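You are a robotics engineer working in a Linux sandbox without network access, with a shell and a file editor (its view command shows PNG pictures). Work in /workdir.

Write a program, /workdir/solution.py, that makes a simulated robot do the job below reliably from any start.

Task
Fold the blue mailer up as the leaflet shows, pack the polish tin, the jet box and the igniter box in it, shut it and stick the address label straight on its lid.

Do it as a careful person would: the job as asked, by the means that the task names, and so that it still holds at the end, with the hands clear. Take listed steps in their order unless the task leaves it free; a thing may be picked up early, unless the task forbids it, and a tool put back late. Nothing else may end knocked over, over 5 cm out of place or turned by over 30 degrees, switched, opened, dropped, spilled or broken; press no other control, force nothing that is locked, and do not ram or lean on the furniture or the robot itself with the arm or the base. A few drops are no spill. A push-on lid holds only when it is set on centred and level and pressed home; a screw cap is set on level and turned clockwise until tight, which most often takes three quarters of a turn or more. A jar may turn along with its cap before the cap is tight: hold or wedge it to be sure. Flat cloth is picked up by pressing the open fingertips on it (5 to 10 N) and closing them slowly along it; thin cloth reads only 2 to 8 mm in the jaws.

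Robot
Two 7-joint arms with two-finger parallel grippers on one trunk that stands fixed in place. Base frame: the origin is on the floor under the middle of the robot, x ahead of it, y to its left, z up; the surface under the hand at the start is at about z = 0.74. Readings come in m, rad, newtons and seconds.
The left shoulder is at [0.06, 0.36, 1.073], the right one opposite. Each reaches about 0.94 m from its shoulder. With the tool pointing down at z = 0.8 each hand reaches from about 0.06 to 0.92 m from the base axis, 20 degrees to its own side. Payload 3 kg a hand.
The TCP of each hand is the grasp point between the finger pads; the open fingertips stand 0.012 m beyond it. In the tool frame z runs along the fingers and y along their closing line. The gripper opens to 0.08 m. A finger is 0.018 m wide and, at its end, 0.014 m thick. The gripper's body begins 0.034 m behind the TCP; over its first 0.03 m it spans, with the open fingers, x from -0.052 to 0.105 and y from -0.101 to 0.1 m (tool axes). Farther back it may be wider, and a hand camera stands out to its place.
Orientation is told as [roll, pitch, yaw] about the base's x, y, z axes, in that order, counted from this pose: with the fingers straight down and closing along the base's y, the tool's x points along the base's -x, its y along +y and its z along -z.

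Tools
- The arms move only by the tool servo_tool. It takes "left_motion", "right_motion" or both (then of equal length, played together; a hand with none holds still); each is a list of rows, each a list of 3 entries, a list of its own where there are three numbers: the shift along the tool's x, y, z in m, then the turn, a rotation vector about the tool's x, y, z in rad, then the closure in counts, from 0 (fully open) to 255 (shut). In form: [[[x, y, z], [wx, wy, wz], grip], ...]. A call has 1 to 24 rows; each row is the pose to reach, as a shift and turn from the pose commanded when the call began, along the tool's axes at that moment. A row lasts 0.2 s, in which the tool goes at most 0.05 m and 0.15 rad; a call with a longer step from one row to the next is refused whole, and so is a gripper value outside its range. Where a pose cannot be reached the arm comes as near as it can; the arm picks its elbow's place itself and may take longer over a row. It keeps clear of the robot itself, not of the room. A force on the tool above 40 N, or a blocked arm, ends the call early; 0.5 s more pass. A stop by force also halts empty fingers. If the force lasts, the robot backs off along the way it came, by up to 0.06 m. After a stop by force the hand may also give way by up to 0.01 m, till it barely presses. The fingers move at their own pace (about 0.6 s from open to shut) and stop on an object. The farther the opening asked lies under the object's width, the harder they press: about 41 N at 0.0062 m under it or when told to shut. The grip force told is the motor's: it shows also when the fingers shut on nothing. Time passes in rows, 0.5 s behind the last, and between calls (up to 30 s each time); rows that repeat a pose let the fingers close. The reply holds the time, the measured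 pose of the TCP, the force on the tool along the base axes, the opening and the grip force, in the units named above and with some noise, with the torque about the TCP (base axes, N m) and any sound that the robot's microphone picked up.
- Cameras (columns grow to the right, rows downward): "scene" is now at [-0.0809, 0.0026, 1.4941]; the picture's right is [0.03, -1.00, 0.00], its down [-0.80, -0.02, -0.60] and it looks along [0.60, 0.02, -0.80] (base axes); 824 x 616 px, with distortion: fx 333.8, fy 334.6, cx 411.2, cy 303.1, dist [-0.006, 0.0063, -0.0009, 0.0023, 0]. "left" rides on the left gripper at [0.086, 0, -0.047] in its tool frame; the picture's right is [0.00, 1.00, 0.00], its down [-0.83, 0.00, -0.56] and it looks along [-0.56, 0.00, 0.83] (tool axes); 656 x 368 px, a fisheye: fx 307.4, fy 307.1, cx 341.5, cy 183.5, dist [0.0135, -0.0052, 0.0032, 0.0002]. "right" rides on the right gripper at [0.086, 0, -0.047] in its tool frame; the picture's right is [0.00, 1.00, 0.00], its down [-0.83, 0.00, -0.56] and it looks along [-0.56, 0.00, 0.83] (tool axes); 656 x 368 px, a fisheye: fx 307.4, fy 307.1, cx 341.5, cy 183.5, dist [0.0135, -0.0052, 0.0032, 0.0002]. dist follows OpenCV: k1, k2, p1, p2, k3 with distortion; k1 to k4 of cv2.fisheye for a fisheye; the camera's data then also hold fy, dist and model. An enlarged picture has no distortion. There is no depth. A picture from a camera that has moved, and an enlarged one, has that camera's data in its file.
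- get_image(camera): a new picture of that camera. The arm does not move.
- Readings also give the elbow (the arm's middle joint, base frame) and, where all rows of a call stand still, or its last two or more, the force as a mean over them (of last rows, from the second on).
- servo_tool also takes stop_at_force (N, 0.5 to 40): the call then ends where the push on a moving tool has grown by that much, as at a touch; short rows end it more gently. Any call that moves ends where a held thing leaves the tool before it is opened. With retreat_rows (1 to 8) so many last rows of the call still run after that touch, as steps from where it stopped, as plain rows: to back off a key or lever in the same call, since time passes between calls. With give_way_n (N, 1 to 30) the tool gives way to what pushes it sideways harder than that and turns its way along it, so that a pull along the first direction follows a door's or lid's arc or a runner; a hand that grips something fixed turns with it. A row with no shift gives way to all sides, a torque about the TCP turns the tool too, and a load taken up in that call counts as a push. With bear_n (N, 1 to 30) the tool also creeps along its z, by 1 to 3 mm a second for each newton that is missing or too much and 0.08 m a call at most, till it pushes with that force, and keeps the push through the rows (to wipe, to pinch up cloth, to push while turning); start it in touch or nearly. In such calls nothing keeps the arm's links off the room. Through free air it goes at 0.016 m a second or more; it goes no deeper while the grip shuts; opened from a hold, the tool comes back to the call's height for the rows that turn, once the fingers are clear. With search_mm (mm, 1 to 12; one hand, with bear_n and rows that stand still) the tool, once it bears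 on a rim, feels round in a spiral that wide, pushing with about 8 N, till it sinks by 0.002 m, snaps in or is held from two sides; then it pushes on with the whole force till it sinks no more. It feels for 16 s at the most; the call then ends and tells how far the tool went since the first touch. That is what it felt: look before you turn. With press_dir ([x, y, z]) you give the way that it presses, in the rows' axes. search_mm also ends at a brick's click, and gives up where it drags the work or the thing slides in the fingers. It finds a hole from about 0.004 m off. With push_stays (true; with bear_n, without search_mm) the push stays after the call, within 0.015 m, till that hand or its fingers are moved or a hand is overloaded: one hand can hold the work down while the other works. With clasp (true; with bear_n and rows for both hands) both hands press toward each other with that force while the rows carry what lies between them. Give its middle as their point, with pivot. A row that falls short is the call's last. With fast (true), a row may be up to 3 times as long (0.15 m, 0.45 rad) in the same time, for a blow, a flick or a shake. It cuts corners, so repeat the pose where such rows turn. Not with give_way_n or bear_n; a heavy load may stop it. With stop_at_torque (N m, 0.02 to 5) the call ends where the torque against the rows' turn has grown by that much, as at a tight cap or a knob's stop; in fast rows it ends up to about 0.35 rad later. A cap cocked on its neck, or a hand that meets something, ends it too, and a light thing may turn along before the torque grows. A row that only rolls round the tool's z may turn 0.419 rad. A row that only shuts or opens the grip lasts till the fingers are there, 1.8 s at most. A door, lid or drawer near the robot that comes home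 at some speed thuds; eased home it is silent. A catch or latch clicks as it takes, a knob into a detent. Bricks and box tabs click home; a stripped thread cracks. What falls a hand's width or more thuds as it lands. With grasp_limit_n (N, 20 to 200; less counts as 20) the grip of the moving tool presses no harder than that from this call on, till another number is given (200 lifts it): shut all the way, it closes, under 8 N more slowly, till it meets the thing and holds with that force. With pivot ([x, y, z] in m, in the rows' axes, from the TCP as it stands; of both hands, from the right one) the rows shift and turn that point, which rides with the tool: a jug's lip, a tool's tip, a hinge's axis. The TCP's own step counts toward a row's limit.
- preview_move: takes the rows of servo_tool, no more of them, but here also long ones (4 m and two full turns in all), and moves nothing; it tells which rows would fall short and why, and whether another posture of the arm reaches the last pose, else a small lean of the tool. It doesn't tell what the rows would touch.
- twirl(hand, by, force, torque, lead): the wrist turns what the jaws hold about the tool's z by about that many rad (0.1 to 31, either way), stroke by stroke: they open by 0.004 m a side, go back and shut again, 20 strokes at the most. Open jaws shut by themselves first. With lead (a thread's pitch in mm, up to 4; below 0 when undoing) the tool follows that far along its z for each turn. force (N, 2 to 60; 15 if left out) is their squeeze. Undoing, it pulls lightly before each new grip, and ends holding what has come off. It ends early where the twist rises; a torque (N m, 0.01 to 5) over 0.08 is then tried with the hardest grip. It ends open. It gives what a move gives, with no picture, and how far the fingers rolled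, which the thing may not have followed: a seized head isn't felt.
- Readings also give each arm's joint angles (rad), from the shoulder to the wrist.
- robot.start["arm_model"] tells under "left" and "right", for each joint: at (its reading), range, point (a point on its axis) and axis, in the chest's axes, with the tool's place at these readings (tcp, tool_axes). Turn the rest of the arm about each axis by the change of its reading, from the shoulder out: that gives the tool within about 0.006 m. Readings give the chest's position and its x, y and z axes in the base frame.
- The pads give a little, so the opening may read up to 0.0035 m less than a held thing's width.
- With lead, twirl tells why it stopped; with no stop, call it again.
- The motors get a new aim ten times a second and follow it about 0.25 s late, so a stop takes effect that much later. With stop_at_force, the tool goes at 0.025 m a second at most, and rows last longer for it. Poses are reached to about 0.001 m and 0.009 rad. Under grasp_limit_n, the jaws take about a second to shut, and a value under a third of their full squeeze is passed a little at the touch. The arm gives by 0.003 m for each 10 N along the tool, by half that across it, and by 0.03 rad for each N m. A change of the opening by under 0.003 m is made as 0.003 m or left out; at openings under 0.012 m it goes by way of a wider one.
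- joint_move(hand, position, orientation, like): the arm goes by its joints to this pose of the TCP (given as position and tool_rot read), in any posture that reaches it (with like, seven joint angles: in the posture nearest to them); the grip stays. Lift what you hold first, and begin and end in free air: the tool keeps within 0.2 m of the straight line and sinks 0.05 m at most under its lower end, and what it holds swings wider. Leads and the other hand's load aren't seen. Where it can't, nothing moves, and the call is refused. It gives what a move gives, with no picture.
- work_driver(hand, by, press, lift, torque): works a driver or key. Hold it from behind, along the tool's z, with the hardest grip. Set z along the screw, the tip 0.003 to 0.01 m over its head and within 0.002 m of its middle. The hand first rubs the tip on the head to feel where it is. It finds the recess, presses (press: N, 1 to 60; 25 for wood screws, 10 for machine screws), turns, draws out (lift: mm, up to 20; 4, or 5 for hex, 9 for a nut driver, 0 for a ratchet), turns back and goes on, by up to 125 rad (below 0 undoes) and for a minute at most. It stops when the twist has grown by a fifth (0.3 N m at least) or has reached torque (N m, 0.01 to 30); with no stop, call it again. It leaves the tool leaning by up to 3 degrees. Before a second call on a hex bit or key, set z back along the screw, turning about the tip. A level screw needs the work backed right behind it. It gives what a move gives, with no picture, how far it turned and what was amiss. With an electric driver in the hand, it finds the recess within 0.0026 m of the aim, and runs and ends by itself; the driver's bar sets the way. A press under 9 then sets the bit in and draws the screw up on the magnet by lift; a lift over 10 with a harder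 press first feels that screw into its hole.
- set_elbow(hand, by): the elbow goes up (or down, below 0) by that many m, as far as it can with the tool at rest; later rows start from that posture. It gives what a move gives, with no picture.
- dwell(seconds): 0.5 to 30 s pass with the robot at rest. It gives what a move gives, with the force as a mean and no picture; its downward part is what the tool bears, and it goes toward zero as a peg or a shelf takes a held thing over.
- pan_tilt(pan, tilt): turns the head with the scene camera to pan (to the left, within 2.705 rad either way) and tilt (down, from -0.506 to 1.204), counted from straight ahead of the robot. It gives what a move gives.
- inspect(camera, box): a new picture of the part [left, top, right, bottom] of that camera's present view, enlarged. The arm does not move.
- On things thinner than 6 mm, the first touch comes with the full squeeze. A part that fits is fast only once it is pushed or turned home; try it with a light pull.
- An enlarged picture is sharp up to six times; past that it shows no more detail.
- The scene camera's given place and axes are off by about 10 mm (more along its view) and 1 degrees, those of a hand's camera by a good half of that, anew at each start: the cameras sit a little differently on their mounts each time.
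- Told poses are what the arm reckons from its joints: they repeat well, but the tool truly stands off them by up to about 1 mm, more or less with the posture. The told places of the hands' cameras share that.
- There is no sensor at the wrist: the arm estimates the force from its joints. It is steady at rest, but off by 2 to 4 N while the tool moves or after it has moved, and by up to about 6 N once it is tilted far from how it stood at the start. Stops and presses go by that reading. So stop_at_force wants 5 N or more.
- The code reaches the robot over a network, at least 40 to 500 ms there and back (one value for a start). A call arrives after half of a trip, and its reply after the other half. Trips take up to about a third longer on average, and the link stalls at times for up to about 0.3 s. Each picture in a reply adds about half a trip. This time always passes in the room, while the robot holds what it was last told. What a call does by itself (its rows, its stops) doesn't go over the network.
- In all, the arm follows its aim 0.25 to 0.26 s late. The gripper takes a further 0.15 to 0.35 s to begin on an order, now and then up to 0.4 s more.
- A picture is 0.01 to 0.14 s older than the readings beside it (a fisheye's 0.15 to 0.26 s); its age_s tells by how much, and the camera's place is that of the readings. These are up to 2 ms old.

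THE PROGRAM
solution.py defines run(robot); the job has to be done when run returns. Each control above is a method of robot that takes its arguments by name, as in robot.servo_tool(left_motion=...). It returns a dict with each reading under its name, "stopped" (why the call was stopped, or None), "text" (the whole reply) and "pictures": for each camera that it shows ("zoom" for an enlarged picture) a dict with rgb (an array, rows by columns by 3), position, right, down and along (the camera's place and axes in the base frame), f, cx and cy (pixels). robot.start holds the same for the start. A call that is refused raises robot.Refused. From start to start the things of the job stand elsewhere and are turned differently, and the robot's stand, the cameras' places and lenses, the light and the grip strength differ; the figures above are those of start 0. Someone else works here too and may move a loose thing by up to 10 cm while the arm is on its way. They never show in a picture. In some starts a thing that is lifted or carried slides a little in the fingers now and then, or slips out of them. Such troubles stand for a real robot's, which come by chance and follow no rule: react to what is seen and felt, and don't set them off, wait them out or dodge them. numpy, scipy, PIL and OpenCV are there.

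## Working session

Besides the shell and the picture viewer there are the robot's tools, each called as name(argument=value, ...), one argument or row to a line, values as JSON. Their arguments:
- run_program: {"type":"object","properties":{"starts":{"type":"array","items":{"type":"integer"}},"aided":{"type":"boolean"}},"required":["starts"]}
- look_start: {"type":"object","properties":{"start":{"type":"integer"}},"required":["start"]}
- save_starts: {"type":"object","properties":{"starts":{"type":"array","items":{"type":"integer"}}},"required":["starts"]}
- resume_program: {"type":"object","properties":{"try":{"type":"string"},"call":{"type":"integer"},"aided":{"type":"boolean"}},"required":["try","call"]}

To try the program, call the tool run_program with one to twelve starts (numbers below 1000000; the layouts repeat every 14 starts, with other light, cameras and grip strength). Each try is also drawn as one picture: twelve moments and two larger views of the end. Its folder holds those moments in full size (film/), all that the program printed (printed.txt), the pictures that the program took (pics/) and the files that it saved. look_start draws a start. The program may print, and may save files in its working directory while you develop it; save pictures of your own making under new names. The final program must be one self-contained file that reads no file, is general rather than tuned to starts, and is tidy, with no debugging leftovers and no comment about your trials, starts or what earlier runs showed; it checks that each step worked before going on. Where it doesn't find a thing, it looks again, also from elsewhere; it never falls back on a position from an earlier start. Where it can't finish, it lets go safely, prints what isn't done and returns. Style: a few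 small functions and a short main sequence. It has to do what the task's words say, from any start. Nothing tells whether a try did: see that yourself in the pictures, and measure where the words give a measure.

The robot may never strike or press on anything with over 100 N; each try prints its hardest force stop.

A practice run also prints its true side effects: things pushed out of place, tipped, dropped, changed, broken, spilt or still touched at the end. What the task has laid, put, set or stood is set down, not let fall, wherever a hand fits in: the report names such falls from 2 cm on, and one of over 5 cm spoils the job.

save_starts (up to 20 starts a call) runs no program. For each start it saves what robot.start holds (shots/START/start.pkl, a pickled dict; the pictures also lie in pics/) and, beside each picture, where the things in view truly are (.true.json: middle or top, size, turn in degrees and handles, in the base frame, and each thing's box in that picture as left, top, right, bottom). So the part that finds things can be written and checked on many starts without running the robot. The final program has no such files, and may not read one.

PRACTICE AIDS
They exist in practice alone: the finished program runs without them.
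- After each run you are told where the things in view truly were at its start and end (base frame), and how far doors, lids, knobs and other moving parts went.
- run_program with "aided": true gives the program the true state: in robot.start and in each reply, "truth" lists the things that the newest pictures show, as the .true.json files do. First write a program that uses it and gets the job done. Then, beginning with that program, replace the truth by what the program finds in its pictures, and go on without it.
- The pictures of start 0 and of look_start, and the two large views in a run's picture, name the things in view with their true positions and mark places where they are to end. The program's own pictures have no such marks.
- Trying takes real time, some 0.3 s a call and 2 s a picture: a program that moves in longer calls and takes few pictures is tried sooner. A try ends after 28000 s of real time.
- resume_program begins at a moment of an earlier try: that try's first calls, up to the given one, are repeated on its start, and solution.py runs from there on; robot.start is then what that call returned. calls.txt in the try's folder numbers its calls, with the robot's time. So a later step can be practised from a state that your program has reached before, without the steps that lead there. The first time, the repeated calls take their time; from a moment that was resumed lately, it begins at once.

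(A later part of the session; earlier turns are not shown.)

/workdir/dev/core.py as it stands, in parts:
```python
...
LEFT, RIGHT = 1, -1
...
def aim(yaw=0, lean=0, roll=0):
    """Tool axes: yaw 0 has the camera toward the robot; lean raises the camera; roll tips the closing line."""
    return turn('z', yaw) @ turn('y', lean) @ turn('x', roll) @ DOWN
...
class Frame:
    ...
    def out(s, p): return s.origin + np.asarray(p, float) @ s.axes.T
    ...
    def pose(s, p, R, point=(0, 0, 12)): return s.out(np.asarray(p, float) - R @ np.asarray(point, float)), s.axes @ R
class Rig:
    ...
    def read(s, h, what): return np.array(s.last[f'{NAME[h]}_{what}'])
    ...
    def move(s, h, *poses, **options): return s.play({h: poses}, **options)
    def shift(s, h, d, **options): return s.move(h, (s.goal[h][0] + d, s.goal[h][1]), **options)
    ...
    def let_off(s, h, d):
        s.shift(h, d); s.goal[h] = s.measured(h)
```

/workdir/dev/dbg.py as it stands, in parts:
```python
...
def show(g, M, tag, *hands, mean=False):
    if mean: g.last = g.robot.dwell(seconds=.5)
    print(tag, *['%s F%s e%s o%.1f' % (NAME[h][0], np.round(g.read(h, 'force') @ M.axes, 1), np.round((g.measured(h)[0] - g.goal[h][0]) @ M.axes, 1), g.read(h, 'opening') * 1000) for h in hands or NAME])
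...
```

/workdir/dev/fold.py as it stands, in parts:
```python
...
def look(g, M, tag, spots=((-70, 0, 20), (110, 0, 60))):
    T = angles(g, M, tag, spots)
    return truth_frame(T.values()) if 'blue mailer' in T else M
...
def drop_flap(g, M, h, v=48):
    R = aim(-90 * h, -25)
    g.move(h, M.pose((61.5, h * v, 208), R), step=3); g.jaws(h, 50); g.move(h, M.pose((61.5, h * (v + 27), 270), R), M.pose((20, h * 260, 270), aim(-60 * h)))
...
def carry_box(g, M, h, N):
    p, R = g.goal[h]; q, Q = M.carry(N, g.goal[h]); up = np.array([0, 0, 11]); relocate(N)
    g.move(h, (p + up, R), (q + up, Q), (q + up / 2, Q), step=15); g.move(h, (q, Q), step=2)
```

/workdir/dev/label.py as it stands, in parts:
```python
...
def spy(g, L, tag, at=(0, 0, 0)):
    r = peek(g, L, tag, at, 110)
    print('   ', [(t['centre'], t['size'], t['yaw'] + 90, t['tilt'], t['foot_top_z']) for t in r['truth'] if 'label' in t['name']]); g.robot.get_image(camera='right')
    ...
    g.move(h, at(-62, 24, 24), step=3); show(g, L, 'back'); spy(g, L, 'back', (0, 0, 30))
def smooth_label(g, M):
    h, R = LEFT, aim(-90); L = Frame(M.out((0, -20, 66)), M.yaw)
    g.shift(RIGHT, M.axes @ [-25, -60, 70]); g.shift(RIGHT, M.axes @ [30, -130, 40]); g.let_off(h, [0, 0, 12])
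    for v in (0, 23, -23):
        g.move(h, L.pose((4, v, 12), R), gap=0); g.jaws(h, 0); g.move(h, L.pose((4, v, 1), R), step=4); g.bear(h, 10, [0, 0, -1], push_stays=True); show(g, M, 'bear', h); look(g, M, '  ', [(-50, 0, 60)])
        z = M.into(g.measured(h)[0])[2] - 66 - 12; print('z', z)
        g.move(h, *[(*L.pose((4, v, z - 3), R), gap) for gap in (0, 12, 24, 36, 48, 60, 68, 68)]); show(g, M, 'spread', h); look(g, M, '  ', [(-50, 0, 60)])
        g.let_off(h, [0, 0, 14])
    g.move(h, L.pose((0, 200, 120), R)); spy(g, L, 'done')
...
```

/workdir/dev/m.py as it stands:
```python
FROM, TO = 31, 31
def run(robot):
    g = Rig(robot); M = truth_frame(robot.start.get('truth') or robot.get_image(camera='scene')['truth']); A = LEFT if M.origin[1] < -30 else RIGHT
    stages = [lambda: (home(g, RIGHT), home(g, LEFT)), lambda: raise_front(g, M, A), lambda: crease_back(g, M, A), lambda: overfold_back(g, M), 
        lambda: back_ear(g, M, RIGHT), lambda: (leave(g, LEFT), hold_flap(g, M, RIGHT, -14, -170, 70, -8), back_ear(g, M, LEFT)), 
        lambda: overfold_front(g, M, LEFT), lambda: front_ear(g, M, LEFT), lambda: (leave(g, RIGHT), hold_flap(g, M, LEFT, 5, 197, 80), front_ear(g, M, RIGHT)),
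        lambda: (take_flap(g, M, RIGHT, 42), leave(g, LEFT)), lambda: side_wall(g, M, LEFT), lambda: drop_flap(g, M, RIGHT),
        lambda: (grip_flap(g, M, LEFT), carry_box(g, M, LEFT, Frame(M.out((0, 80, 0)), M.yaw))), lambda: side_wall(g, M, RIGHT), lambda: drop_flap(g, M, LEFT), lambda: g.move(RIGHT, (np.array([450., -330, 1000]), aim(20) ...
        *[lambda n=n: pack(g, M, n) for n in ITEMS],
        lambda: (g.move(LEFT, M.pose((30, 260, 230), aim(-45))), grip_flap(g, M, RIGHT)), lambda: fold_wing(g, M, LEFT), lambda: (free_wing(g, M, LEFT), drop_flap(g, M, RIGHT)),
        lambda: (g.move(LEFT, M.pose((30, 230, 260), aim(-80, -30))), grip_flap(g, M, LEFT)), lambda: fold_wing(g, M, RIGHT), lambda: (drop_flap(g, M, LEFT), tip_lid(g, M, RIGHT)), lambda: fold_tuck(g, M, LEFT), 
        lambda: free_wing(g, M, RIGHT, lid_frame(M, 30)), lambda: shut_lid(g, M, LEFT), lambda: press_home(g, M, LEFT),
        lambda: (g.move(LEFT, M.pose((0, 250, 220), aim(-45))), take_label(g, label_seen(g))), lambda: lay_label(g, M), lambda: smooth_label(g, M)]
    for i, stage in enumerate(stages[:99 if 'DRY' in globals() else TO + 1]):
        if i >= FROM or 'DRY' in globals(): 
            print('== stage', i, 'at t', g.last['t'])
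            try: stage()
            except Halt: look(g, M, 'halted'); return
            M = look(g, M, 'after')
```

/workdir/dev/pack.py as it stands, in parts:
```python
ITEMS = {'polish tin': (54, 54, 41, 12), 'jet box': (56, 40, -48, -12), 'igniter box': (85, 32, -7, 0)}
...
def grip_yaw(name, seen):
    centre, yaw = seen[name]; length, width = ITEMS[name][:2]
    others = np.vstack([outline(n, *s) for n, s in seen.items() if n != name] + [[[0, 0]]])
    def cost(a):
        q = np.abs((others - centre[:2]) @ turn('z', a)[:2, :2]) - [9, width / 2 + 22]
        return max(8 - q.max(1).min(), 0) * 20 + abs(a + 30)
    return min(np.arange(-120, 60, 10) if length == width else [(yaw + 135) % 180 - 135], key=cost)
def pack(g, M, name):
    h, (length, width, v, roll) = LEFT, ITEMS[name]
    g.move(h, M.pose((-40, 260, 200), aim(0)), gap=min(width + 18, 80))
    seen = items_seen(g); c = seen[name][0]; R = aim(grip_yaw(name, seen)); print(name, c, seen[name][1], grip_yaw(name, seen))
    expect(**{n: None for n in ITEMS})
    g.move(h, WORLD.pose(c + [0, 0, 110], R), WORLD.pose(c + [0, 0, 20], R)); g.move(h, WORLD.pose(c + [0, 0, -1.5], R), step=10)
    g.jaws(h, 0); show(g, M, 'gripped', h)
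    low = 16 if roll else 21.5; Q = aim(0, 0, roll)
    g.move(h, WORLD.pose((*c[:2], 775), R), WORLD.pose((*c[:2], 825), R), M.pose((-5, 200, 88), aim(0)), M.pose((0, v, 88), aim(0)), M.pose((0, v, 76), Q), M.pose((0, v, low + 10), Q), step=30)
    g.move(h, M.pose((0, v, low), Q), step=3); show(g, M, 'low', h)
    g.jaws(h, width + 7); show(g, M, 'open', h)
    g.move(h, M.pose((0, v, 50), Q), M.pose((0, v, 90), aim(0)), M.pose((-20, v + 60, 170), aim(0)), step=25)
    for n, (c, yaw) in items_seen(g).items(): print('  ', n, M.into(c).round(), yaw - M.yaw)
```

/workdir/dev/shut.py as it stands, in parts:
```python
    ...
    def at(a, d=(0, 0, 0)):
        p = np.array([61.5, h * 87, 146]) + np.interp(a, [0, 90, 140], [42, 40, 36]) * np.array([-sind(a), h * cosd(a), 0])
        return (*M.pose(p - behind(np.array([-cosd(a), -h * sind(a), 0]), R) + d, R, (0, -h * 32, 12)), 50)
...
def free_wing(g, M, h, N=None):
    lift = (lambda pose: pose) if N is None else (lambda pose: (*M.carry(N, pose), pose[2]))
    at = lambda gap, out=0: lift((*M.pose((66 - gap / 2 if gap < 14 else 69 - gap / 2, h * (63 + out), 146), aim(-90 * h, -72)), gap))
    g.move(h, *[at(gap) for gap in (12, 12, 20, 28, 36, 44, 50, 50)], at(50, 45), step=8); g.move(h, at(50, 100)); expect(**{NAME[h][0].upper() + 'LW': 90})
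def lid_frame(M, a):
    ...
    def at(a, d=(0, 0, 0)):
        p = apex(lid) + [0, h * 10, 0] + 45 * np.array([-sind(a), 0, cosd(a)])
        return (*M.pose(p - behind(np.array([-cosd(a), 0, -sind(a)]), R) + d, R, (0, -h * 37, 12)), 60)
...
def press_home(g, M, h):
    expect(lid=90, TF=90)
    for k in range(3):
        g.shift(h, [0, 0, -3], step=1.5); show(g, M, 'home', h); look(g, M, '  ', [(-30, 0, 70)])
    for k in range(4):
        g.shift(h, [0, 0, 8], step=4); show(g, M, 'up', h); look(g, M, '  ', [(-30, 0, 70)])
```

resume_program(
  try="079_start0",
  call=322,
  aided=true,
)

```text
start 0: the program ran to its end; ended at 471 s after 12 calls; force stops 1, the hardest at 40 N; side effects: kit label is still touched; picture: runs/080_start0/film.png
truly, at the start (base frame, m): blue mailer middle [0.424, 0.026, 0.741], turned -85.0 degrees; polish tin middle [0.383, 0.353, 0.757], turned -48.0 degrees; blue mailer inside top [0.428, 0.027, 0.743], turned -85.0 degrees; jet box middle [0.42, 0.427, 0.757], turned 4.0 degrees; igniter box middle [0.484, 0.385, 0.757], turned -91.0 degrees; address label middle [0.516, -0.352, 0.815], turned -70.0 degrees; spares board middle [0.492, 0.386, 0.744], turned -87.0 degrees; blue mailer back wall middle [0.517, 0.034, 0.741], turned to -0.0 degrees (shut 90.0, open 0.0); blue mailer right back ear middle [0.526, -0.088, 0.741], turned to 0.0 degrees (shut 90.0, open 0.0); blue mailer right outer wall middle [0.435, -0.103, 0.741], turned to 0.0 degrees (shut 90.0, open 0.0); blue mailer right wall top middle [0.438, -0.138, 0.741], turned to 0.0 degrees (shut 90.0, open 0.0); blue mailer right lid wing middle [0.618, -0.069, 0.741], turned to 0.0 degrees (shut 90.0, open 0.0); blue mailer lid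 middle [0.608, 0.041, 0.741], turned to -0.0 degrees (shut 90.0, open 0.0); blue mailer right inner wall middle [0.44, -0.172, 0.741], turned to 0.0 degrees (shut 90.0, open 0.0); blue mailer front wall middle [0.332, 0.019, 0.741], turned to 0.0 degrees (shut 90.0, open 0.0); blue mailer right front ear middle [0.343, -0.103, 0.741], turned to -0.0 degrees (shut 90.0, open 0.0)
truly, at the end (base frame, m): address label middle [0.541, 0.085, 0.804], turned -88.0 degrees; blue mailer lid middle [0.536, 0.106, 0.802], turned to 91.5 degrees (shut 90.0, open 0.0); blue mailer tuck flap middle [0.476, 0.103, 0.772], turned to 88.0 degrees (shut 90.0, open 0.0); blue mailer front wall middle [0.473, 0.103, 0.773], turned to 89.3 degrees (shut 90.0, open 0.0); blue mailer right lid wing middle [0.539, 0.024, 0.779], turned to 103.1 degrees (shut 90.0, open 0.0); blue mailer right wall top middle [0.539, 0.011, 0.805], turned to 89.8 degrees (shut 90.0, open 0.0); blue mailer right front ear middle [0.505, 0.009, 0.772], turned to 89.5 degrees (shut 90.0, open 0.0); blue mailer right inner wall middle [0.539, 0.014, 0.774], turned to 89.6 degrees (shut 90.0, open 0.0); blue mailer right outer wall middle [0.539, 0.007, 0.773], turned to 89.6 degrees (shut 90.0, open 0.0); blue mailer back wall middle [0.596, 0.109, 0.773], turned to 90.6 degrees (shut 90.0, open 0.0); blue mailer left lid wing middle [0.532, 0.19, 0.779], turned to 95.8 degrees (shut 90.0, open 0.0); blue mailer left wall top middle [0.53, 0.201, 0.805], turned to 86.4 degrees (shut 90.0, open 0.0); blue mailer left inner wall middle [0.53, 0.197, 0.774], turned to 92.9 degrees (shut 90.0, open 0.0); blue mailer left front ear middle [0.496, 0.199, 0.772], turned to 89.5 degrees (shut 90.0, open 0.0); blue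 mailer left outer wall middle [0.53, 0.204, 0.773], turned to 89.6 degrees (shut 90.0, open 0.0); label feeder middle [0.549, -0.34, 0.777], turned -70.0 degrees
truly, parts that move: blue mailer back wall turns from 90 (shut) to 0 (open) degrees: -0 at the start, -0 to 90.7 on the way, 90.6 at the end; blue mailer right back ear turns from 90 (shut) to 0 (open) degrees: 0 at the start, 0 to 0 on the way, 0 at the end; blue mailer right outer wall turns from 90 (shut) to 0 (open) degrees: 0 at the start, 0 to 89.6 on the way, 89.6 at the end; blue mailer right wall top turns from 90 (shut) to 0 (open) degrees: 0 at the start, 0 to 90 on the way, 89.8 at the end; blue mailer right lid wing turns from 90 (shut) to 0 (open) degrees: 0 at the start, 0 to 103.1 on the way, 103.1 at the end; blue mailer lid turns from 90 (shut) to 0 (open) degrees: -0 at the start, -0 to 91.5 on the way, 91.5 at the end; blue mailer right inner wall turns from 90 (shut) to 0 (open) degrees: 0 at the start, 0 to 89.6 on the way, 89.6 at the end; blue mailer front wall turns from 90 (shut) to 0 (open) degrees: 0 at the start, 0 to 89.9 on the way, 89.3 at the end
== stage 31 at t 459.9
bear l F[-2.8  2.3  9.8] e[0. 0. 0.] o0.0
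   [ 1. -0.  1.] y0 t0 BW=90.7 FW=89.7 LFE=89.5 LIW=92.7 LLW=95.9 LOW=89.6 LWT=86.7 lid=91.5 RFE=89.5 RIW=89.4 RLW=103.1 ROW=89.6 RWT=90.0 TF=88.1
z -1.2000000000000597
STOPPED stopped in row 7 (left hand): the force on the tool passed its limit at 40 N (the readings are from after the stop); the commanded pose is now the measured one ('left', array([507.,  84., 817.]), array([-1.7,  0.3,  0.2]))
halted [33. -2.  1.] y0 t0 BW=90.6 FW=89.3 LFE=89.5 LIW=92.9 LLW=95.8 LOW=89.6 LWT=86.4 lid=91.5 RFE=89.5 RIW=89.6 RLW=103.1 ROW=89.6 RWT=89.8 TF=88.0
```

```bash
cd /workdir
python3 - <<'E'
s=open('/workdir/dev/label.py').read()
s=s[:s.index('def smooth_label')]+'''def smooth_label(g, M):
    h, R = LEFT, aim(0); L = Frame(M.out((0, -20, 66)), M.yaw)
    g.shift(RIGHT, M.axes @ [-25, -60, 70]); g.shift(RIGHT, M.axes @ [30, -130, 40]); g.let_off(h, [0, 0, 30])
    g.move(h, L.pose((40, 0, 25), R), gap=30)
    for u in range(40, -41, -16):
        g.move(h, L.pose((u, 0, 6), R), L.pose((u, 0, 1), R)); g.move(h, L.pose((u, 0, -5), R), step=2); show(g, M, 'dab', h); g.move(h, L.pose((u, 0, 6), R))
    g.move(h, L.pose((0, 200, 120), R)); spy(g, L, 'done')
'''
open('/workdir/dev/label.py','w').write(s)
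E
./mk dev/fold.py dev/pack.py dev/shut.py dev/label.py dev/m.py && time python3 dev/dry.py 0 1 2 3 4 5 6 7 8 9 10 11 12 13 | cut -d'>' -f2- | cut -c1-150; nproc
```

```text
:385>raise_front:155 r joint 0.24 j4 in 0
:386>back_ear:209 r body/RLW 0  in 0,1,2,3,4,5,6,7,8,9,10,11,12,13
:386>back_ear:210 r block/lid -4  in 0,1,2,3,4,5,6,7,8,9,10,11,12,13
:386>back_ear:210 r shank-/BW 3  in 0,1,2,3,4,5,6,7,8,9,10,11,12,13
:386>back_ear:210 arms -1 w/w in 2,3,1,9,6,7,0,11,13,5,8
:386>back_ear:211 arms 6 w/w in 2,3,9,1,6,7,13,0,5
:388>side_wall:262 l body/LFE -2  in 0,1,2,3,4,5,6,7,8,9,10,11,12,13
:388>side_wall:263 l body/LFE -2  in 0,1,2,3,4,5,6,7,8,9,10,11,12,13
:388>side_wall:263 l shank-/LFE 2  in 0,1,2,3,4,5,6,7,8,9,10,11,12,13
:388>side_wall:264 l body/LFE -4  in 0,1,2,3,4,5,6,7,8,9,10,11,12,13
:388>side_wall:265 l body/LFE -7  in 0,1,2,3,4,5,6,7,8,9,10,11,12,13
:389>side_wall:262 r body/RFE 1  in 0,1,2,3,4,5,6,7,8,9,10,11,12,13
:389>side_wall:263 r body/RFE 1  in 0,1,2,3,4,5,6,7,8,9,10,11,12,13
:389>side_wall:263 r shank+/RFE 2  in 0,1,2,3,4,5,6,7,8,9,10,11,12,13
:389>side_wall:264 r body/RFE -1  in 0,1,2,3,4,5,6,7,8,9,10,11,12,13
:389>side_wall:265 r body/RFE -4  in 0,1,2,3,4,5,6,7,8,9,10,11,12,13
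:390>pack:296 l joint 0.21 j4 in 11,0
:390>pack:299 l joint 0.01 j4 in 8,5,10,0,12,7,2,11,3
:390>pack:302 l joint 0.01 j4 in 8,5,10,0,12,7,2,3
:390>pack:303 l body/RWT 1  in 0,1,2,3,4,5,6,7,8,9,10,11,12,13
:390>pack:303 l body/RIW 3  in 0,1,2,3,4,5,6,7,8,9,10,11,12,13
:390>pack:303 l body/ROW 3  in 0,1,2,3,4,5,6,7,8,9,10,11,12,13
:387>front_ear:228 r joint 0.24 j4 in 8,1,2
:394>smooth_label:377 r joint 0.01 j5 in 4,2,1,8,5,3,9
:386>back_ear:209 r cam/address label -4  in 3
:386>back_ear:209 r cam/feeder -12  in 5,3
:386>back_ear:209 r stalk/address label 3  in 3
:390>pack:302 l body/LLW -5  in 9,3,13
:394>take_label:360 r joint 0.06 j4 in 12,4,3,5
:390>pack:299 l body/LWT -8  in 4,6
:390>pack:299 l body/LIW -6  in 4,6
:390>pack:299 l body/LOW -6  in 4,6
:390>pack:299 l shank-/LOW 2  in 4
:390>pack:299 l body/FW -6  in 4
:390>pack:299 l body/LFE -4  in 4
:394>take_label:361 r joint 0.23 j5 in 4,12
:394>take_label:362 r joint 0.21 j5 in 4,12
:394>take_label:363 r joint 0.19 j4 in 12,4
:394>lay_label:367 r joint 0.11 j5 in 4,12,8
:394>lay_label:368 r joint 0.08 j5 in 4
:394>lay_label:369 r joint 0.02 j5 in 4,5
:394>lay_label:372 r joint 0.01 j5 in 4,5
:394>lay_label:373 r joint 0.01 j5 in 4,5
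:394>lay_label:374 r UNREACH -8 j5 in 4
:394>smooth_label:377 r UNREACH -6 j5 in 4
:386>back_ear:209 r stalk/feeder 0  in 5
:394>lay_label:374 r joint 0.18 j5 in 5,10
:385>raise_front:156>hold:125 r joint 0.21 j4 in 8
:385>crease_back:169 r joint 0.23 j4 in 8
:390>pack:299 l UNREACH -22 j4 in 8
:390>pack:302 l UNREACH -22 j4 in 8
:390>pack:299 l body/LLW -4  in 9
:390>pack:299 l plug/LLW -3  in 9
:390>pack:302 l plug/LLW -3  in 9
:387>front_ear:228 l joint 0.23 j4 in 12,10
:388>side_wall:254 l joint 0.25 j4 in 11
:387>overfold_front:216 l joint 0.24 j4 in 12
:387>front_ear:230 r cam/feeder -14  in 12
:387>front_ear:230 r stalk/feeder -2  in 12
:389>side_wall:254 r body/address label -1  in 12
:389>side_wall:254 r body/feeder 3  in 12
:394>take_label:360 r cam/feeder 0  in 12
calls, rows (226, 1560)
2
real	1m19.733s
user	2m18.888s
sys	0m0.358s
```

```bash
cd /workdir && python3 - <<'E'
s=open('/workdir/dev/m.py').read()
s=s.replace("lambda: drop_flap(g, M, LEFT), lambda: g.move(RIGHT, (np.array([450., -330, 1000]), aim(20))),","lambda: (g.move(RIGHT, (np.array([450., -330, 1000]), aim(20))), carry_box(g, M, LEFT, place)), lambda: drop_flap(g, M, LEFT),")
s=s.replace("    stages = [","    T = {t['name']: t['centre'] for t in g.robot.get_image(camera='scene')['truth']}; place = Frame((500, max(T['address label'][1] * 1000 + 310, min(0, *[T[n][1] * 1000 - 250 for n in ITEMS if n in T])), 740), 4)\n    stages = [")
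s=s.replace("FROM, TO = 31, 31","FROM, TO = 0, 99")
open('/workdir/dev/m.py','w').write(s)
s=open('/workdir/dev/pack.py').read()
s=s.replace("R = aim(grip_yaw(name, seen)); print","d = c[:2] - [60, 360]; R = Rot.from_rotvec(np.array([-d[1], d[0], 0]) / np.hypot(*d) * np.clip((345 - np.hypot(*d)) / 4, 0, 14), degrees=True).as_matrix() @ aim(grip_yaw(name, seen)); print")
open('/workdir/dev/pack.py','w').write(s)
E
./mk dev/fold.py dev/pack.py dev/shut.py dev/label.py dev/m.py && time python3 dev/dry.py 1 7 9 10 | cut -d'>' -f2- | cut -c1-150 | grep -v side_wall
```

```text
multiprocessing.pool.RemoteTraceback: 
"""
Traceback (most recent call last):
  File "/workdir/dev/dry.py", line 62, in one
    with contextlib.redirect_stdout(io.StringIO()): env['run'](f)
                                                    ~~~~~~~~~~^^^
  File "sol", line 385, in run
KeyError: 'centre'
"""

The above exception was the direct cause of the following exception:

Traceback (most recent call last):
  File "/workdir/dev/dry.py", line 66, in <module>
    with Pool(2) as P: res = P.map(one, ks)
                             ~~~~~^^^^^^^^^
KeyError: 'centre'

real	0m0.435s
user	0m0.550s
sys	0m0.105s
```

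```bash
cd /workdir && sed -i "s/T = {t\['name'\]: t\['centre'\] for/T = {t['name']: t.get('centre') for/" dev/m.py && ./mk dev/fold.py dev/pack.py dev/shut.py dev/label.py dev/m.py && time python3 dev/dry.py 1 7 9 10 | cut -d'>' -f2- | cut -c1-150 | grep -v side_wall
```

```text
:387>back_ear:209 r body/RLW 0  in 1,7,9,10
:387>back_ear:210 r block/lid -4  in 1,7,9,10
:387>back_ear:210 r shank-/BW 3  in 1,7,9,10
:387>back_ear:210 arms 5 w/w in 1,9,7
:387>back_ear:211 arms 12 w/w in 9,1,7
:388>front_ear:228 r joint 0.25 j4 in 1
:391>pack:303 l body/RWT 1  in 1,7,9,10
:391>pack:303 l body/RIW 3  in 1,7,9,10
:391>pack:303 l body/ROW 3  in 1,7,9,10
:391>pack:299 l joint 0.14 j4 in 7,10
:391>pack:302 l joint 0.14 j4 in 7,10
:395>take_label:360 r cam/feeder -24  in 10,7
:388>front_ear:228 l joint 0.24 j4 in 10
:394>free_wing:322 r cam/feeder -26  in 10
:394>free_wing:322 r stalk/feeder -6  in 10
:395>take_label:360 r stalk/feeder -3  in 10
calls, rows (229, 1572)
real	0m19.707s
user	0m38.920s
sys	0m0.150s
```

```bash
cd /workdir && python3 - <<'E'
s=open('/workdir/dev/shut.py').read()
s=s.replace("g.move(h, at(50, 100)); expect","g.shift(h, M.axes @ [0, h * 45, 70]); g.move(h, M.pose((40, h * 260, 230), aim(-80 * h, -30))); expect")
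s=s.replace("""    for k in range(3):
        g.shift(h, [0, 0, -3], step=1.5); show(g, M, 'home', h); look(g, M, '  ', [(-30, 0, 70)])
    for k in range(4):
        g.shift(h, [0, 0, 8], step=4); show(g, M, 'up', h); look(g, M, '  ', [(-30, 0, 70)])""","""    g.shift(h, [0, 0, -9], step=1.5); show(g, M, 'home', h); g.shift(h, [0, 0, 50], step=10)""")
open('/workdir/dev/shut.py','w').write(s)
E
./mk dev/fold.py dev/pack.py dev/shut.py dev/label.py dev/m.py && time python3 dev/dry.py 7 10 | cut -d'>' -f2- | cut -c1-150 | grep -vE "side_wall|back_ear|pack"
```

```text
:385>front_ear:228 l joint 0.24 j4 in 10
:391>free_wing:322 r cam/feeder -3  in 10
calls, rows (224, 1594)
real	0m10.088s
user	0m19.724s
sys	0m0.096s
```

run_program(
  starts=[1,7,9],
  aided=true,
)

```text
start 1: the program ran to its end; ended at 48 s after 29 calls; force stops 0; side effects: kit box front is still touched; kit box back is still touched; picture: runs/081_start1/film.png
truly, at the start (base frame, m): blue mailer middle [0.515, -0.117, 0.741], turned -92.0 degrees; polish tin middle [0.501, 0.329, 0.757], turned -176.0 degrees; blue mailer inside top [0.519, -0.117, 0.743], turned -92.0 degrees; jet box middle [0.485, 0.219, 0.757], turned 97.0 degrees; igniter box middle [0.568, 0.267, 0.757], turned -100.0 degrees; address label middle [0.614, -0.428, 0.815], turned -126.0 degrees; blue mailer right back ear middle [0.603, -0.242, 0.741], turned to 0.0 degrees (shut 90.0, open 0.0); blue mailer right outer wall middle [0.511, -0.247, 0.741], turned to 0.0 degrees (shut 90.0, open 0.0); blue mailer right wall top middle [0.51, -0.282, 0.741], turned to 0.0 degrees (shut 90.0, open 0.0); blue mailer right inner wall middle [0.509, -0.316, 0.741], turned to 0.0 degrees (shut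 90.0, open 0.0); blue mailer right lid wing middle [0.697, -0.233, 0.741], turned to 0.0 degrees (shut 90.0, open 0.0); spares board middle [0.576, 0.266, 0.744], turned -96.0 degrees; label feeder middle [0.643, -0.449, 0.777], turned -126.0 degrees; blue mailer back wall middle [0.608, -0.12, 0.741], turned to -0.0 degrees (shut 90.0, open 0.0); blue mailer right front ear middle [0.42, -0.236, 0.741], turned to -0.0 degrees (shut 90.0, open 0.0); blue mailer lid middle [0.699, -0.123, 0.741], turned to -0.0 degrees (shut 90.0, open 0.0)
truly, at the end (base frame, m): blue mailer middle [0.555, -0.117, 0.797], turned -92.0 degrees; polish tin middle [0.501, 0.329, 0.757], turned -176.0 degrees; blue mailer inside top [0.559, -0.117, 0.794], turned -92.0 degrees; jet box middle [0.485, 0.219, 0.757], turned 97.0 degrees; igniter box middle [0.568, 0.267, 0.757], turned -100.0 degrees; address label middle [0.614, -0.428, 0.815], turned -126.0 degrees; blue mailer left front ear middle [0.54, 0.006, 0.882], turned to 0.0 degrees (shut 90.0, open 0.0); blue mailer right back ear middle [0.608, -0.241, 0.742], turned to 0.4 degrees (shut 90.0, open 0.0); blue mailer back wall middle [0.614, -0.119, 0.742], turned to 63.6 degrees (shut 90.0, open 0.0); blue mailer front wall middle [0.535, -0.116, 0.883], turned to 39.1 degrees (shut 90.0, open 0.0); blue mailer right outer wall middle [0.551, -0.247, 0.797], turned to 1.3 degrees (shut 90.0, open 0.0); blue mailer right lid wing middle [0.702, -0.233, 0.742], turned to 0.4 degrees (shut 90.0, open 0.0); blue mailer right wall top middle [0.55, -0.282, 0.798], turned to -0.0 degrees (shut 90.0, open 0.0); blue mailer lid middle [0.705, -0.123, 0.742], turned to 0.5 degrees (shut 90.0, open 0.0); blue mailer left outer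 wall middle [0.561, 0.013, 0.797], turned to 0.3 degrees (shut 90.0, open 0.0); blue mailer left wall top middle [0.562, 0.048, 0.797], turned to -0.0 degrees (shut 90.0, open 0.0)
truly, parts that move: blue mailer right back ear turns from 90 (shut) to 0 (open) degrees: 0 at the start, 0 to 0.4 on the way, 0.4 at the end; blue mailer right outer wall turns from 90 (shut) to 0 (open) degrees: 0 at the start, 0 to 1.3 on the way, 1.3 at the end; blue mailer right wall top turns from 90 (shut) to 0 (open) degrees: 0 at the start, 0 to 0 on the way, -0 at the end; blue mailer right inner wall turns from 90 (shut) to 0 (open) degrees: 0 at the start, 0 to 0 on the way, -0 at the end; blue mailer right lid wing turns from 90 (shut) to 0 (open) degrees: 0 at the start, 0 to 0.4 on the way, 0.4 at the end; blue mailer back wall turns from 90 (shut) to 0 (open) degrees: -0 at the start, -0 to 63.6 on the way, 63.6 at the end; blue mailer right front ear turns from 90 (shut) to 0 (open) degrees: -0 at the start, -0 to -0 on the way, 0 at the end; blue mailer lid turns from 90 (shut) to 0 (open) degrees: -0 at the start, -0 to 0.5 on the way, 0.5 at the end
== stage 0 at t 0.0
after [0. 0. 1.] y0 t0
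== stage 1 at t 3.2
hold r F[-2.9  1.3 20.3] e[0. 0. 0.] o79.6
in l F[-10.1   3.3   1.1] e[-4.4  0.1 -0. ] o0.0
edge found at -2.8932955463205587
down l F[-13.8   6.1  10.6] e[-4.4  0.   4. ] o0.0
  at 72 r 62.8 N 9.4 P 4.8 Fv -6.5
after [4. 0. 1.] y0 t0 FW=33.0
== stage 2 at t 27.0
pinched l F[-0.6  1.   1.4] e[-0.2 -0.7  0.4] o3.0 r F[ 1.4 -0.5 20.4] e[ 2.4 -0.5  0. ] o79.8
hold r F[-6.5 -2.6 17.2] e[0. 0. 0.] o0.0
OFF left 65.3 0.098
halted [36.  1. 57.] y0 t64 BW=63.6 FW=39.1 ROW=1.3

start 7: the program ran to its end; ended at 202 s after 124 calls; force stops 1, the hardest at 44 N; side effects: kit box flap is still touched; kit box left side is still touched; kit box left inner is still touched; picture: runs/081_start7/film.png
truly, at the start (base frame, m): blue mailer middle [0.442, 0.02, 0.741], turned -90.0 degrees; polish tin middle [0.58, 0.407, 0.757], turned -80.0 degrees; blue mailer inside top [0.446, 0.02, 0.743], turned -90.0 degrees; jet box middle [0.391, 0.415, 0.757], turned 53.0 degrees; igniter box middle [0.501, 0.394, 0.757], turned -84.0 degrees; address label middle [0.51, -0.362, 0.815], turned -75.0 degrees; spares board middle [0.509, 0.395, 0.744], turned -80.0 degrees; blue mailer left inner wall middle [0.442, 0.219, 0.741], turned to 0.0 degrees (shut 90.0, open 0.0); blue mailer left wall top middle [0.442, 0.185, 0.741], turned to 0.0 degrees (shut 90.0, open 0.0); blue mailer left outer wall middle [0.442, 0.15, 0.741], turned to 0.0 degrees (shut 90.0, open 0.0); blue mailer right outer wall middle [0.442, -0.11, 0.741], turned to 0.0 degrees (shut 90.0, open 0.0); blue mailer left back ear middle [0.534, 0.143, 0.741], turned to 0.0 degrees (shut 90.0, open 0.0); blue mailer right front ear middle [0.35, -0.102, 0.741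], turned to -0.0 degrees (shut 90.0, open 0.0); blue mailer right wall top middle [0.442, -0.145, 0.741], turned to 0.0 degrees (shut 90.0, open 0.0); blue mailer front wall middle [0.349, 0.02, 0.741], turned to 0.0 degrees (shut 90.0, open 0.0); blue mailer right inner wall middle [0.442, -0.179, 0.741], turned to 0.0 degrees (shut 90.0, open 0.0)
truly, at the end (base frame, m): blue mailer middle [0.5, 0.017, 0.741], turned -87.0 degrees; polish tin middle [0.58, 0.407, 0.757], turned -80.0 degrees; blue mailer inside top [0.504, 0.018, 0.743], turned -87.0 degrees; jet box middle [0.391, 0.415, 0.757], turned 53.0 degrees; igniter box middle [0.501, 0.394, 0.757], turned -84.0 degrees; address label middle [0.51, -0.362, 0.815], turned -75.0 degrees; blue mailer left inner wall middle [0.496, 0.082, 0.808], turned to 12.1 degrees (shut 90.0, open 0.0); blue mailer left wall top middle [0.494, 0.116, 0.805], turned to 78.1 degrees (shut 90.0, open 0.0); blue mailer left front ear middle [0.455, 0.11, 0.776], turned to 90.8 degrees (shut 90.0, open 0.0); blue mailer tuck flap middle [0.564, 0.021, 0.952], turned to 0.4 degrees (shut 90.0, open 0.0); blue mailer left outer wall middle [0.494, 0.118, 0.773], turned to 86.2 degrees (shut 90.0, open 0.0); blue mailer left back ear middle [0.53, 0.114, 0.773], turned to 90.1 degrees (shut 90.0, open 0.0); blue mailer left lid wing middle [0.558, 0.131, 0.865], turned to 0.4 degrees (shut 90.0, open 0.0); blue mailer front wall middle [0.433, 0.014, 0.772], turned to 80.5 degrees (shut 90.0, open 0.0); blue mailer lid middle [0.564, 0.021, 0.864], turned to 2.7 degrees (shut 90.0, open 0.0); blue mailer right lid wing middle [0.57, -0.089, 0.865], turned to 0.0 degrees (shut 90.0, open 0.0)
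truly, parts that move: blue mailer left inner wall turns from 90 (shut) to 0 (open) degrees: 0 at the start, 0 to 12.1 on the way, 12.1 at the end; blue mailer left wall top turns from 90 (shut) to 0 (open) degrees: 0 at the start, -0.5 to 78.7 on the way, 78.1 at the end; blue mailer left outer wall turns from 90 (shut) to 0 (open) degrees: 0 at the start, -0.3 to 86.3 on the way, 86.2 at the end; blue mailer right outer wall turns from 90 (shut) to 0 (open) degrees: 0 at the start, 0 to 0.3 on the way, 0.1 at the end; blue mailer left back ear turns from 90 (shut) to 0 (open) degrees: 0 at the start, -0.4 to 171.5 on the way, 90.1 at the end; blue mailer right front ear turns from 90 (shut) to 0 (open) degrees: -0 at the start, -21.2 to 169.3 on the way, 89.5 at the end; blue mailer right wall top turns from 90 (shut) to 0 (open) degrees: 0 at the start, -0.9 to 0 on the way, -0.9 at the end; blue mailer front wall turns from 90 (shut) to 0 (open) degrees: 0 at the start, 0 to 147.3 on the way, 80.5 at the end
51.0 LIW=0.6
== stage 4 at t 77.2
   [0. 0. 2.] y0 t0 BW=39.6 LIW=0.6 RBE=171.3
after [ 1. -0.  2.] y0 t0 LIW=0.6 RBE=89.7
== stage 5 at t 90.7
hold r F[-1.6 -1.8 21.5] e[0. 0. 0.] o70.3
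   [-1.  0.  2.] y0 t0 BW=39.2 LBE=171.5 RBE=89.6 RIW=0.9 RWT=-0.8
after [-1.  0.  2.] y0 t0 LBE=90.2 RBE=89.6 RIW=0.9 RWT=-0.8
== stage 6 at t 114.2
over l F[-6.3  2.8 27.1] e[ 1.  -1.  11.4] o0.0 r F[-0.4  0.6 22.7] e[ 0.5  0.2 -0.1] o70.3
   [ 1. -0.  1.] y0 t0 FW=147.3 LBE=90.1 LFE=-21.1 RBE=89.6 RFE=-21.2 RIW=1.0 RWT=-0.9
rest [ 1. -0.  2.] y0 t0 FW=79.7 LBE=90.1 LFE=-7.7 RBE=89.6 RFE=-7.7 RIW=1.0 RWT=-0.9
after [ 1. -0.  2.] y0 t0 FW=79.7 LBE=90.1 LFE=-7.7 RBE=89.6 RFE=-7.7 RIW=1.0 RWT=-0.9
== stage 7 at t 126.6
front ear l F[ 0.3  0.1 -0.5] e[-0.4  0.5  0.3] o50.4
   [0. 0. 2.] y0 t0 LBE=90.1 LFE=39.0 RBE=89.6 RFE=-7.7 RIW=1.0 RWT=-0.9
   [0. 0. 2.] y0 t0 FW=79.8 LFE=36.0 RBE=89.6 RFE=-7.7 RIW=1.0 RWT=-0.9
front ear l F[1.9 1.8 1. ] e[-0.3 -0.4  0.7] o50.1
   [0. 0. 2.] y0 t0 FW=74.8 LBE=90.1 LFE=135.7 RBE=89.6 RFE=-7.7 RIW=1.0 RWT=-0.9
front ear l F[ 2.4 -1.6 -0.3] e[-0.7 -0.4  0.2] o12.6
   [0. 0. 2.] y0 t0 FW=88.9 LBE=90.1 LFE=167.8 RBE=89.6 RFE=-7.7 RIW=1.0 RWT=-0.9
after [0. 0. 2.] y0 t0 FW=79.9 LBE=90.1 LFE=86.9 RBE=89.6 RFE=-7.7 RIW=1.0 RWT=-0.9
== stage 8 at t 145.4
hold l F[-3.7  1.  23. ] e[0. 0. 0.] o80.1
front ear r F[-2.6 -0.5  1.9] e[-0.2  0.1  0.7] o50.4
   [-0. -1.  2.] y0 t0 LBE=90.1 LFE=86.9 RBE=89.5 RFE=38.7 RIW=0.8 RWT=-0.9
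   [-0. -1.  2.] y0 t0 FW=80.1 LBE=90.1 LFE=86.9 RFE=35.6 RIW=0.8 RWT=-0.9
front ear r F[ 0.5 -1.2  1. ] e[0.1 0.3 0.3] o50.4
   [-0. -1.  1.] y0 t0 FW=75.9 LBE=90.0 LFE=86.9 RBE=89.5 RFE=137.2 RWT=-0.9
front ear r F[-1.9 -1.3 -1.2] e[-0.   0.3  0.6] o12.9
   [ 2. -1.  2.] y1 t0 FW=85.4 LBE=90.0 LFE=86.9 RBE=89.5 RFE=169.3 RWT=-0.9
after [ 2. -1.  1.] y1 t0 FW=80.2 LBE=90.0 LFE=86.9 RBE=89.5 RFE=89.5 RWT=-0.9
== stage 9 at t 171.2
lid l F[-0.9  0.5 22.1] e[ 1.1 -0.6  0. ] o80.1 r F[0.7 0.8 1.5] e[0.5 0.9 0.3] o80.1
flap l F[-0.9 -0.1 22.6] e[ 1.2 -0.6  0. ] o80.1 r F[-1.2 -0.1  9.1] e[ 1.6 -0.   4.2] o2.5
after (lid at 88.8) [0. 0. 2.] y0 t0 LBE=90.0 LFE=86.8 lid=2.6 RBE=89.5
== stage 10 at t 184.8
STOPPED stopped in row 13 (left hand): the force on the tool passed its limit at 44 N (the readings are from after the stop); the commanded pose is now the measured one ('left', array([472.,  99., 819.]), array([ 3. , -0.6,  6.1]))
halted (lid at 88.8) [-0. -2.  1.] y0 t0 FW=80.5 LBE=90.1 LFE=90.8 LIW=11.6 LOW=86.2 LWT=78.0 lid=2.7

start 9: the program ran to its end; ended at 582 s after 353 calls; force stops 0; side effects: none; picture: runs/081_start9/film.png
truly, at the start (base frame, m): blue mailer middle [0.528, 0.004, 0.741], turned -93.0 degrees; polish tin middle [0.679, 0.363, 0.757], turned -76.0 degrees; blue mailer inside top [0.532, 0.004, 0.743], turned -93.0 degrees; jet box middle [0.482, 0.276, 0.755], turned -127.0 degrees; igniter box middle [0.601, 0.343, 0.757], turned -80.0 degrees; address label middle [0.58, -0.412, 0.815], turned -75.0 degrees; blue mailer left inner wall middle [0.538, 0.203, 0.741], turned to 0.0 degrees (shut 90.0, open 0.0); spares board middle [0.609, 0.345, 0.744], turned -76.0 degrees; blue mailer left wall top middle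 [0.536, 0.168, 0.741], turned to 0.0 degrees (shut 90.0, open 0.0); blue mailer right outer wall middle [0.521, -0.126, 0.741], turned to 0.0 degrees (shut 90.0, open 0.0); blue mailer left front ear middle [0.442, 0.131, 0.741], turned to -0.0 degrees (shut 90.0, open 0.0); blue mailer right wall top middle [0.519, -0.161, 0.741], turned to 0.0 degrees (shut 90.0, open 0.0); blue mailer left outer wall middle [0.534, 0.134, 0.741], turned to 0.0 degrees (shut 90.0, open 0.0); blue mailer right front ear middle [0.43, -0.114, 0.741], turned to -0.0 degrees (shut 90.0, open 0.0); blue mailer right inner wall middle [0.518, -0.195, 0.741], turned to 0.0 degrees (shut 90.0, open 0.0); blue mailer right back ear middle [0.613, -0.123, 0.741], turned to 0.0 degrees (shut 90.0, open 0.0)
truly, at the end (base frame, m): blue mailer middle [0.511, 0.004, 0.741], turned -90.0 degrees; polish tin middle [0.509, 0.047, 0.751], turned -46.0 degrees; blue mailer inside top [0.515, 0.004, 0.743], turned -90.0 degrees; jet box middle [0.509, -0.045, 0.751], turned -2.0 degrees; igniter box middle [0.51, -0.004, 0.751], turned 0.0 degrees; address label middle [0.511, -0.016, 0.804], turned -92.0 degrees; blue mailer left wall top middle [0.511, 0.099, 0.805], turned to 87.2 degrees (shut 90.0, open 0.0); blue mailer left outer wall middle [0.511, 0.103, 0.773], turned to 89.6 degrees (shut 90.0, open 0.0); blue mailer left lid wing middle [0.512, 0.087, 0.779], turned to 99.3 degrees (shut 90.0, open 0.0); blue mailer left inner wall middle [0.511, 0.095, 0.774], turned to 92.2 degrees (shut 90.0, open 0.0); blue mailer right wall top middle [0.511, -0.091, 0.805], turned to 89.1 degrees (shut 90.0, open 0.0); blue mailer right outer wall middle [0.511, -0.094, 0.773], turned to 89.6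 degrees (shut 90.0, open 0.0); blue mailer lid middle [0.512, 0.004, 0.802], turned to 91.5 degrees (shut 90.0, open 0.0); blue mailer right inner wall middle [0.511, -0.087, 0.774], turned to 90.2 degrees (shut 90.0, open 0.0); blue mailer right lid wing middle [0.511, -0.078, 0.779], turned to 103.2 degrees (shut 90.0, open 0.0); blue mailer back wall middle [0.572, 0.004, 0.773], turned to 90.7 degrees (shut 90.0, open 0.0)
truly, parts that move: blue mailer left inner wall turns from 90 (shut) to 0 (open) degrees: 0 at the start, 0 to 107.7 on the way, 92.2 at the end; blue mailer left wall top turns from 90 (shut) to 0 (open) degrees: 0 at the start, -0.5 to 88.7 on the way, 87.2 at the end; blue mailer right outer wall turns from 90 (shut) to 0 (open) degrees: 0 at the start, -0.1 to 90.5 on the way, 89.6 at the end; blue mailer left front ear turns from 90 (shut) to 0 (open) degrees: -0 at the start, -23.8 to 169.1 on the way, 89.5 at the end; blue mailer right wall top turns from 90 (shut) to 0 (open) degrees: 0 at the start, -0.9 to 98.1 on the way, 89.1 at the end; blue mailer left outer wall turns from 90 (shut) to 0 (open) degrees: 0 at the start, -0.3 to 90.5 on the way, 89.6 at the end; blue mailer right front ear turns from 90 (shut) to 0 (open) degrees: -0 at the start, -23.8 to 169.2 on the way, 89.5 at the end; blue mailer right inner wall turns from 90 (shut) to 0 (open) degrees: 0 at the start, 0 to 108.6 on the way, 90.2 at the end
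 y0 t0 BW=90.6 FW=89.8 LFE=89.5 LIW=92.1 LLW=99.4 LOW=89.6 LWT=87.2 lid=91.5 TF=88.1
== stage 30 at t 516.9
over [0.511, 0.004, 0.741] y0 t0 lid=92 RWT=89 RLW=103 RIW=90 ROW=90 RFE=90 TF=88 FW=90 BW=91 LWT=87
    [([0.534, -0.016, 0.849], [0.07, 0.095, 0.0], -2.0, 56, [0.81, 0.889])]
touch [0.511, 0.004, 0.741] y0 t0 lid=92 RWT=89 RLW=103 RIW=90 TF=88 FW=90 ROW=90 RFE=90 BW=91 LWT=87
    [([0.531, -0.016, 0.839], [0.07, 0.095, 0.0], -2.0, 42, [0.806, 0.872])]
laid r F[-1.2 -1.6 -1.1] e[-0.1 -0.3  0.7] o0.4
laid [0.511, 0.004, 0.741] y0 t0 lid=92 RWT=89 RLW=103 TF=88 FW=90 RIW=90 ROW=90 BW=91 LLW=99 LWT=87
    [([0.519, -0.016, 0.825], [0.07, 0.095, 0.0], -2.0, 21, [0.805, 0.844])]
pressed l F[-0.1 -0.5  4.7] e[1.2 0.2 1.7] o0.0 r F[ 2.4 -2.  -1.3] e[ 0.2 -0.2  0.4] o0.4
pressed [0.511, 0.004, 0.741] y0 t0 lid=92 BW=91 RWT=89 RLW=103 TF=88 FW=90 RIW=90 ROW=90 LLW=99 LWT=87
    [([0.519, -0.016, 0.824], [0.07, 0.095, 0.0], -2.0, 25, [0.804, 0.844])]
open l F[ 0.4 -2.   4.5] e[ 1.1 -0.5  1.5] o0.0 r F[ 0.1 -1.1 -0.5] e[ 0.  -0.3  1. ] o24.3
open [0.511, 0.004, 0.741] y0 t0 lid=91 BW=91 RWT=89 RLW=103 TF=88 FW=90 RIW=90 ROW=90 LLW=99 LWT=87
    [([0.516, -0.016, 0.82], [0.07, 0.095, 0.0], -3.0, 10, [0.804, 0.836])]
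back l F[ 0.5 -1.8  4.6] e[ 1.2 -0.5  1.5] o0.0 r F[-0.2 -1.3  0.1] e[0.2 0.4 0.8] o24.3
back [0.511, 0.004, 0.741] y0 t0 lid=92 BW=91 RWT=89 TF=88 FW=90 RLW=103 RIW=90 ROW=90 LLW=99 LWT=87
    [([0.513, -0.016, 0.817], [0.07, 0.095, 0.0], -2.0, 15, [0.804, 0.829])]
back l F[ 0.4 -1.9  4.9] e[ 1.2 -0.6  1.5] o0.0 r F[-0.8 -2.4 -0.7] e[ 0.2 -0.4  1.5] o24.3
back [0.511, 0.004, 0.741] y0 t0 lid=92 BW=91 FW=90 TF=88 RWT=89 RLW=103 RIW=90 ROW=90 LLW=99 LWT=87
    [([0.511, -0.016, 0.804], [0.07, 0.095, 0.0], -2.0, 2, [0.802, 0.806])]
after [0. 0. 1.] y0 t0 BW=90.7 FW=89.7 LLW=99.3 LWT=87.2 lid=91.5 RIW=90.2 RLW=103.2 ROW=89.6 RWT=89.1 TF=88.1
== stage 31 at t 547.6
dab l F[-1.9  1.8 11.8] e[ 0.3 -1.2  5. ] o29.6
dab l F[-0.2  0.6 10.7] e[-0.1 -0.7  4.5] o29.6
dab l F[-1.3  1.1  9.6] e[ 0.6 -1.1  3.8] o29.6
dab l F[ 1.  -1.3  6.9] e[ 0.1 -1.2  3.2] o30.0
dab l F[ 0.8 -0.1  5.6] e[ 0.5 -0.5  2.7] o29.6
dab l F[-0.3  1.   4.4] e[ 0.6 -0.8  2.2] o29.6
done [0.511, 0.004, 0.741] y0 t0 LWT=87 LOW=90 LLW=99 LIW=92 RWT=89 RFE=90 ROW=90 lid=92 RIW=90 RLW=103
    [([0.511, -0.016, 0.804], [0.07, 0.095, 0.0], -2.0, 2, [0.802, 0.806])]
after [0. 0. 1.] y0 t0 BW=90.7 LFE=89.5 LIW=92.2 LLW=99.3 LOW=89.6 LWT=87.2 lid=91.5 RFE=89.5 RIW=90.2 RLW=103.2 ROW=89.6 RWT=89.1
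```

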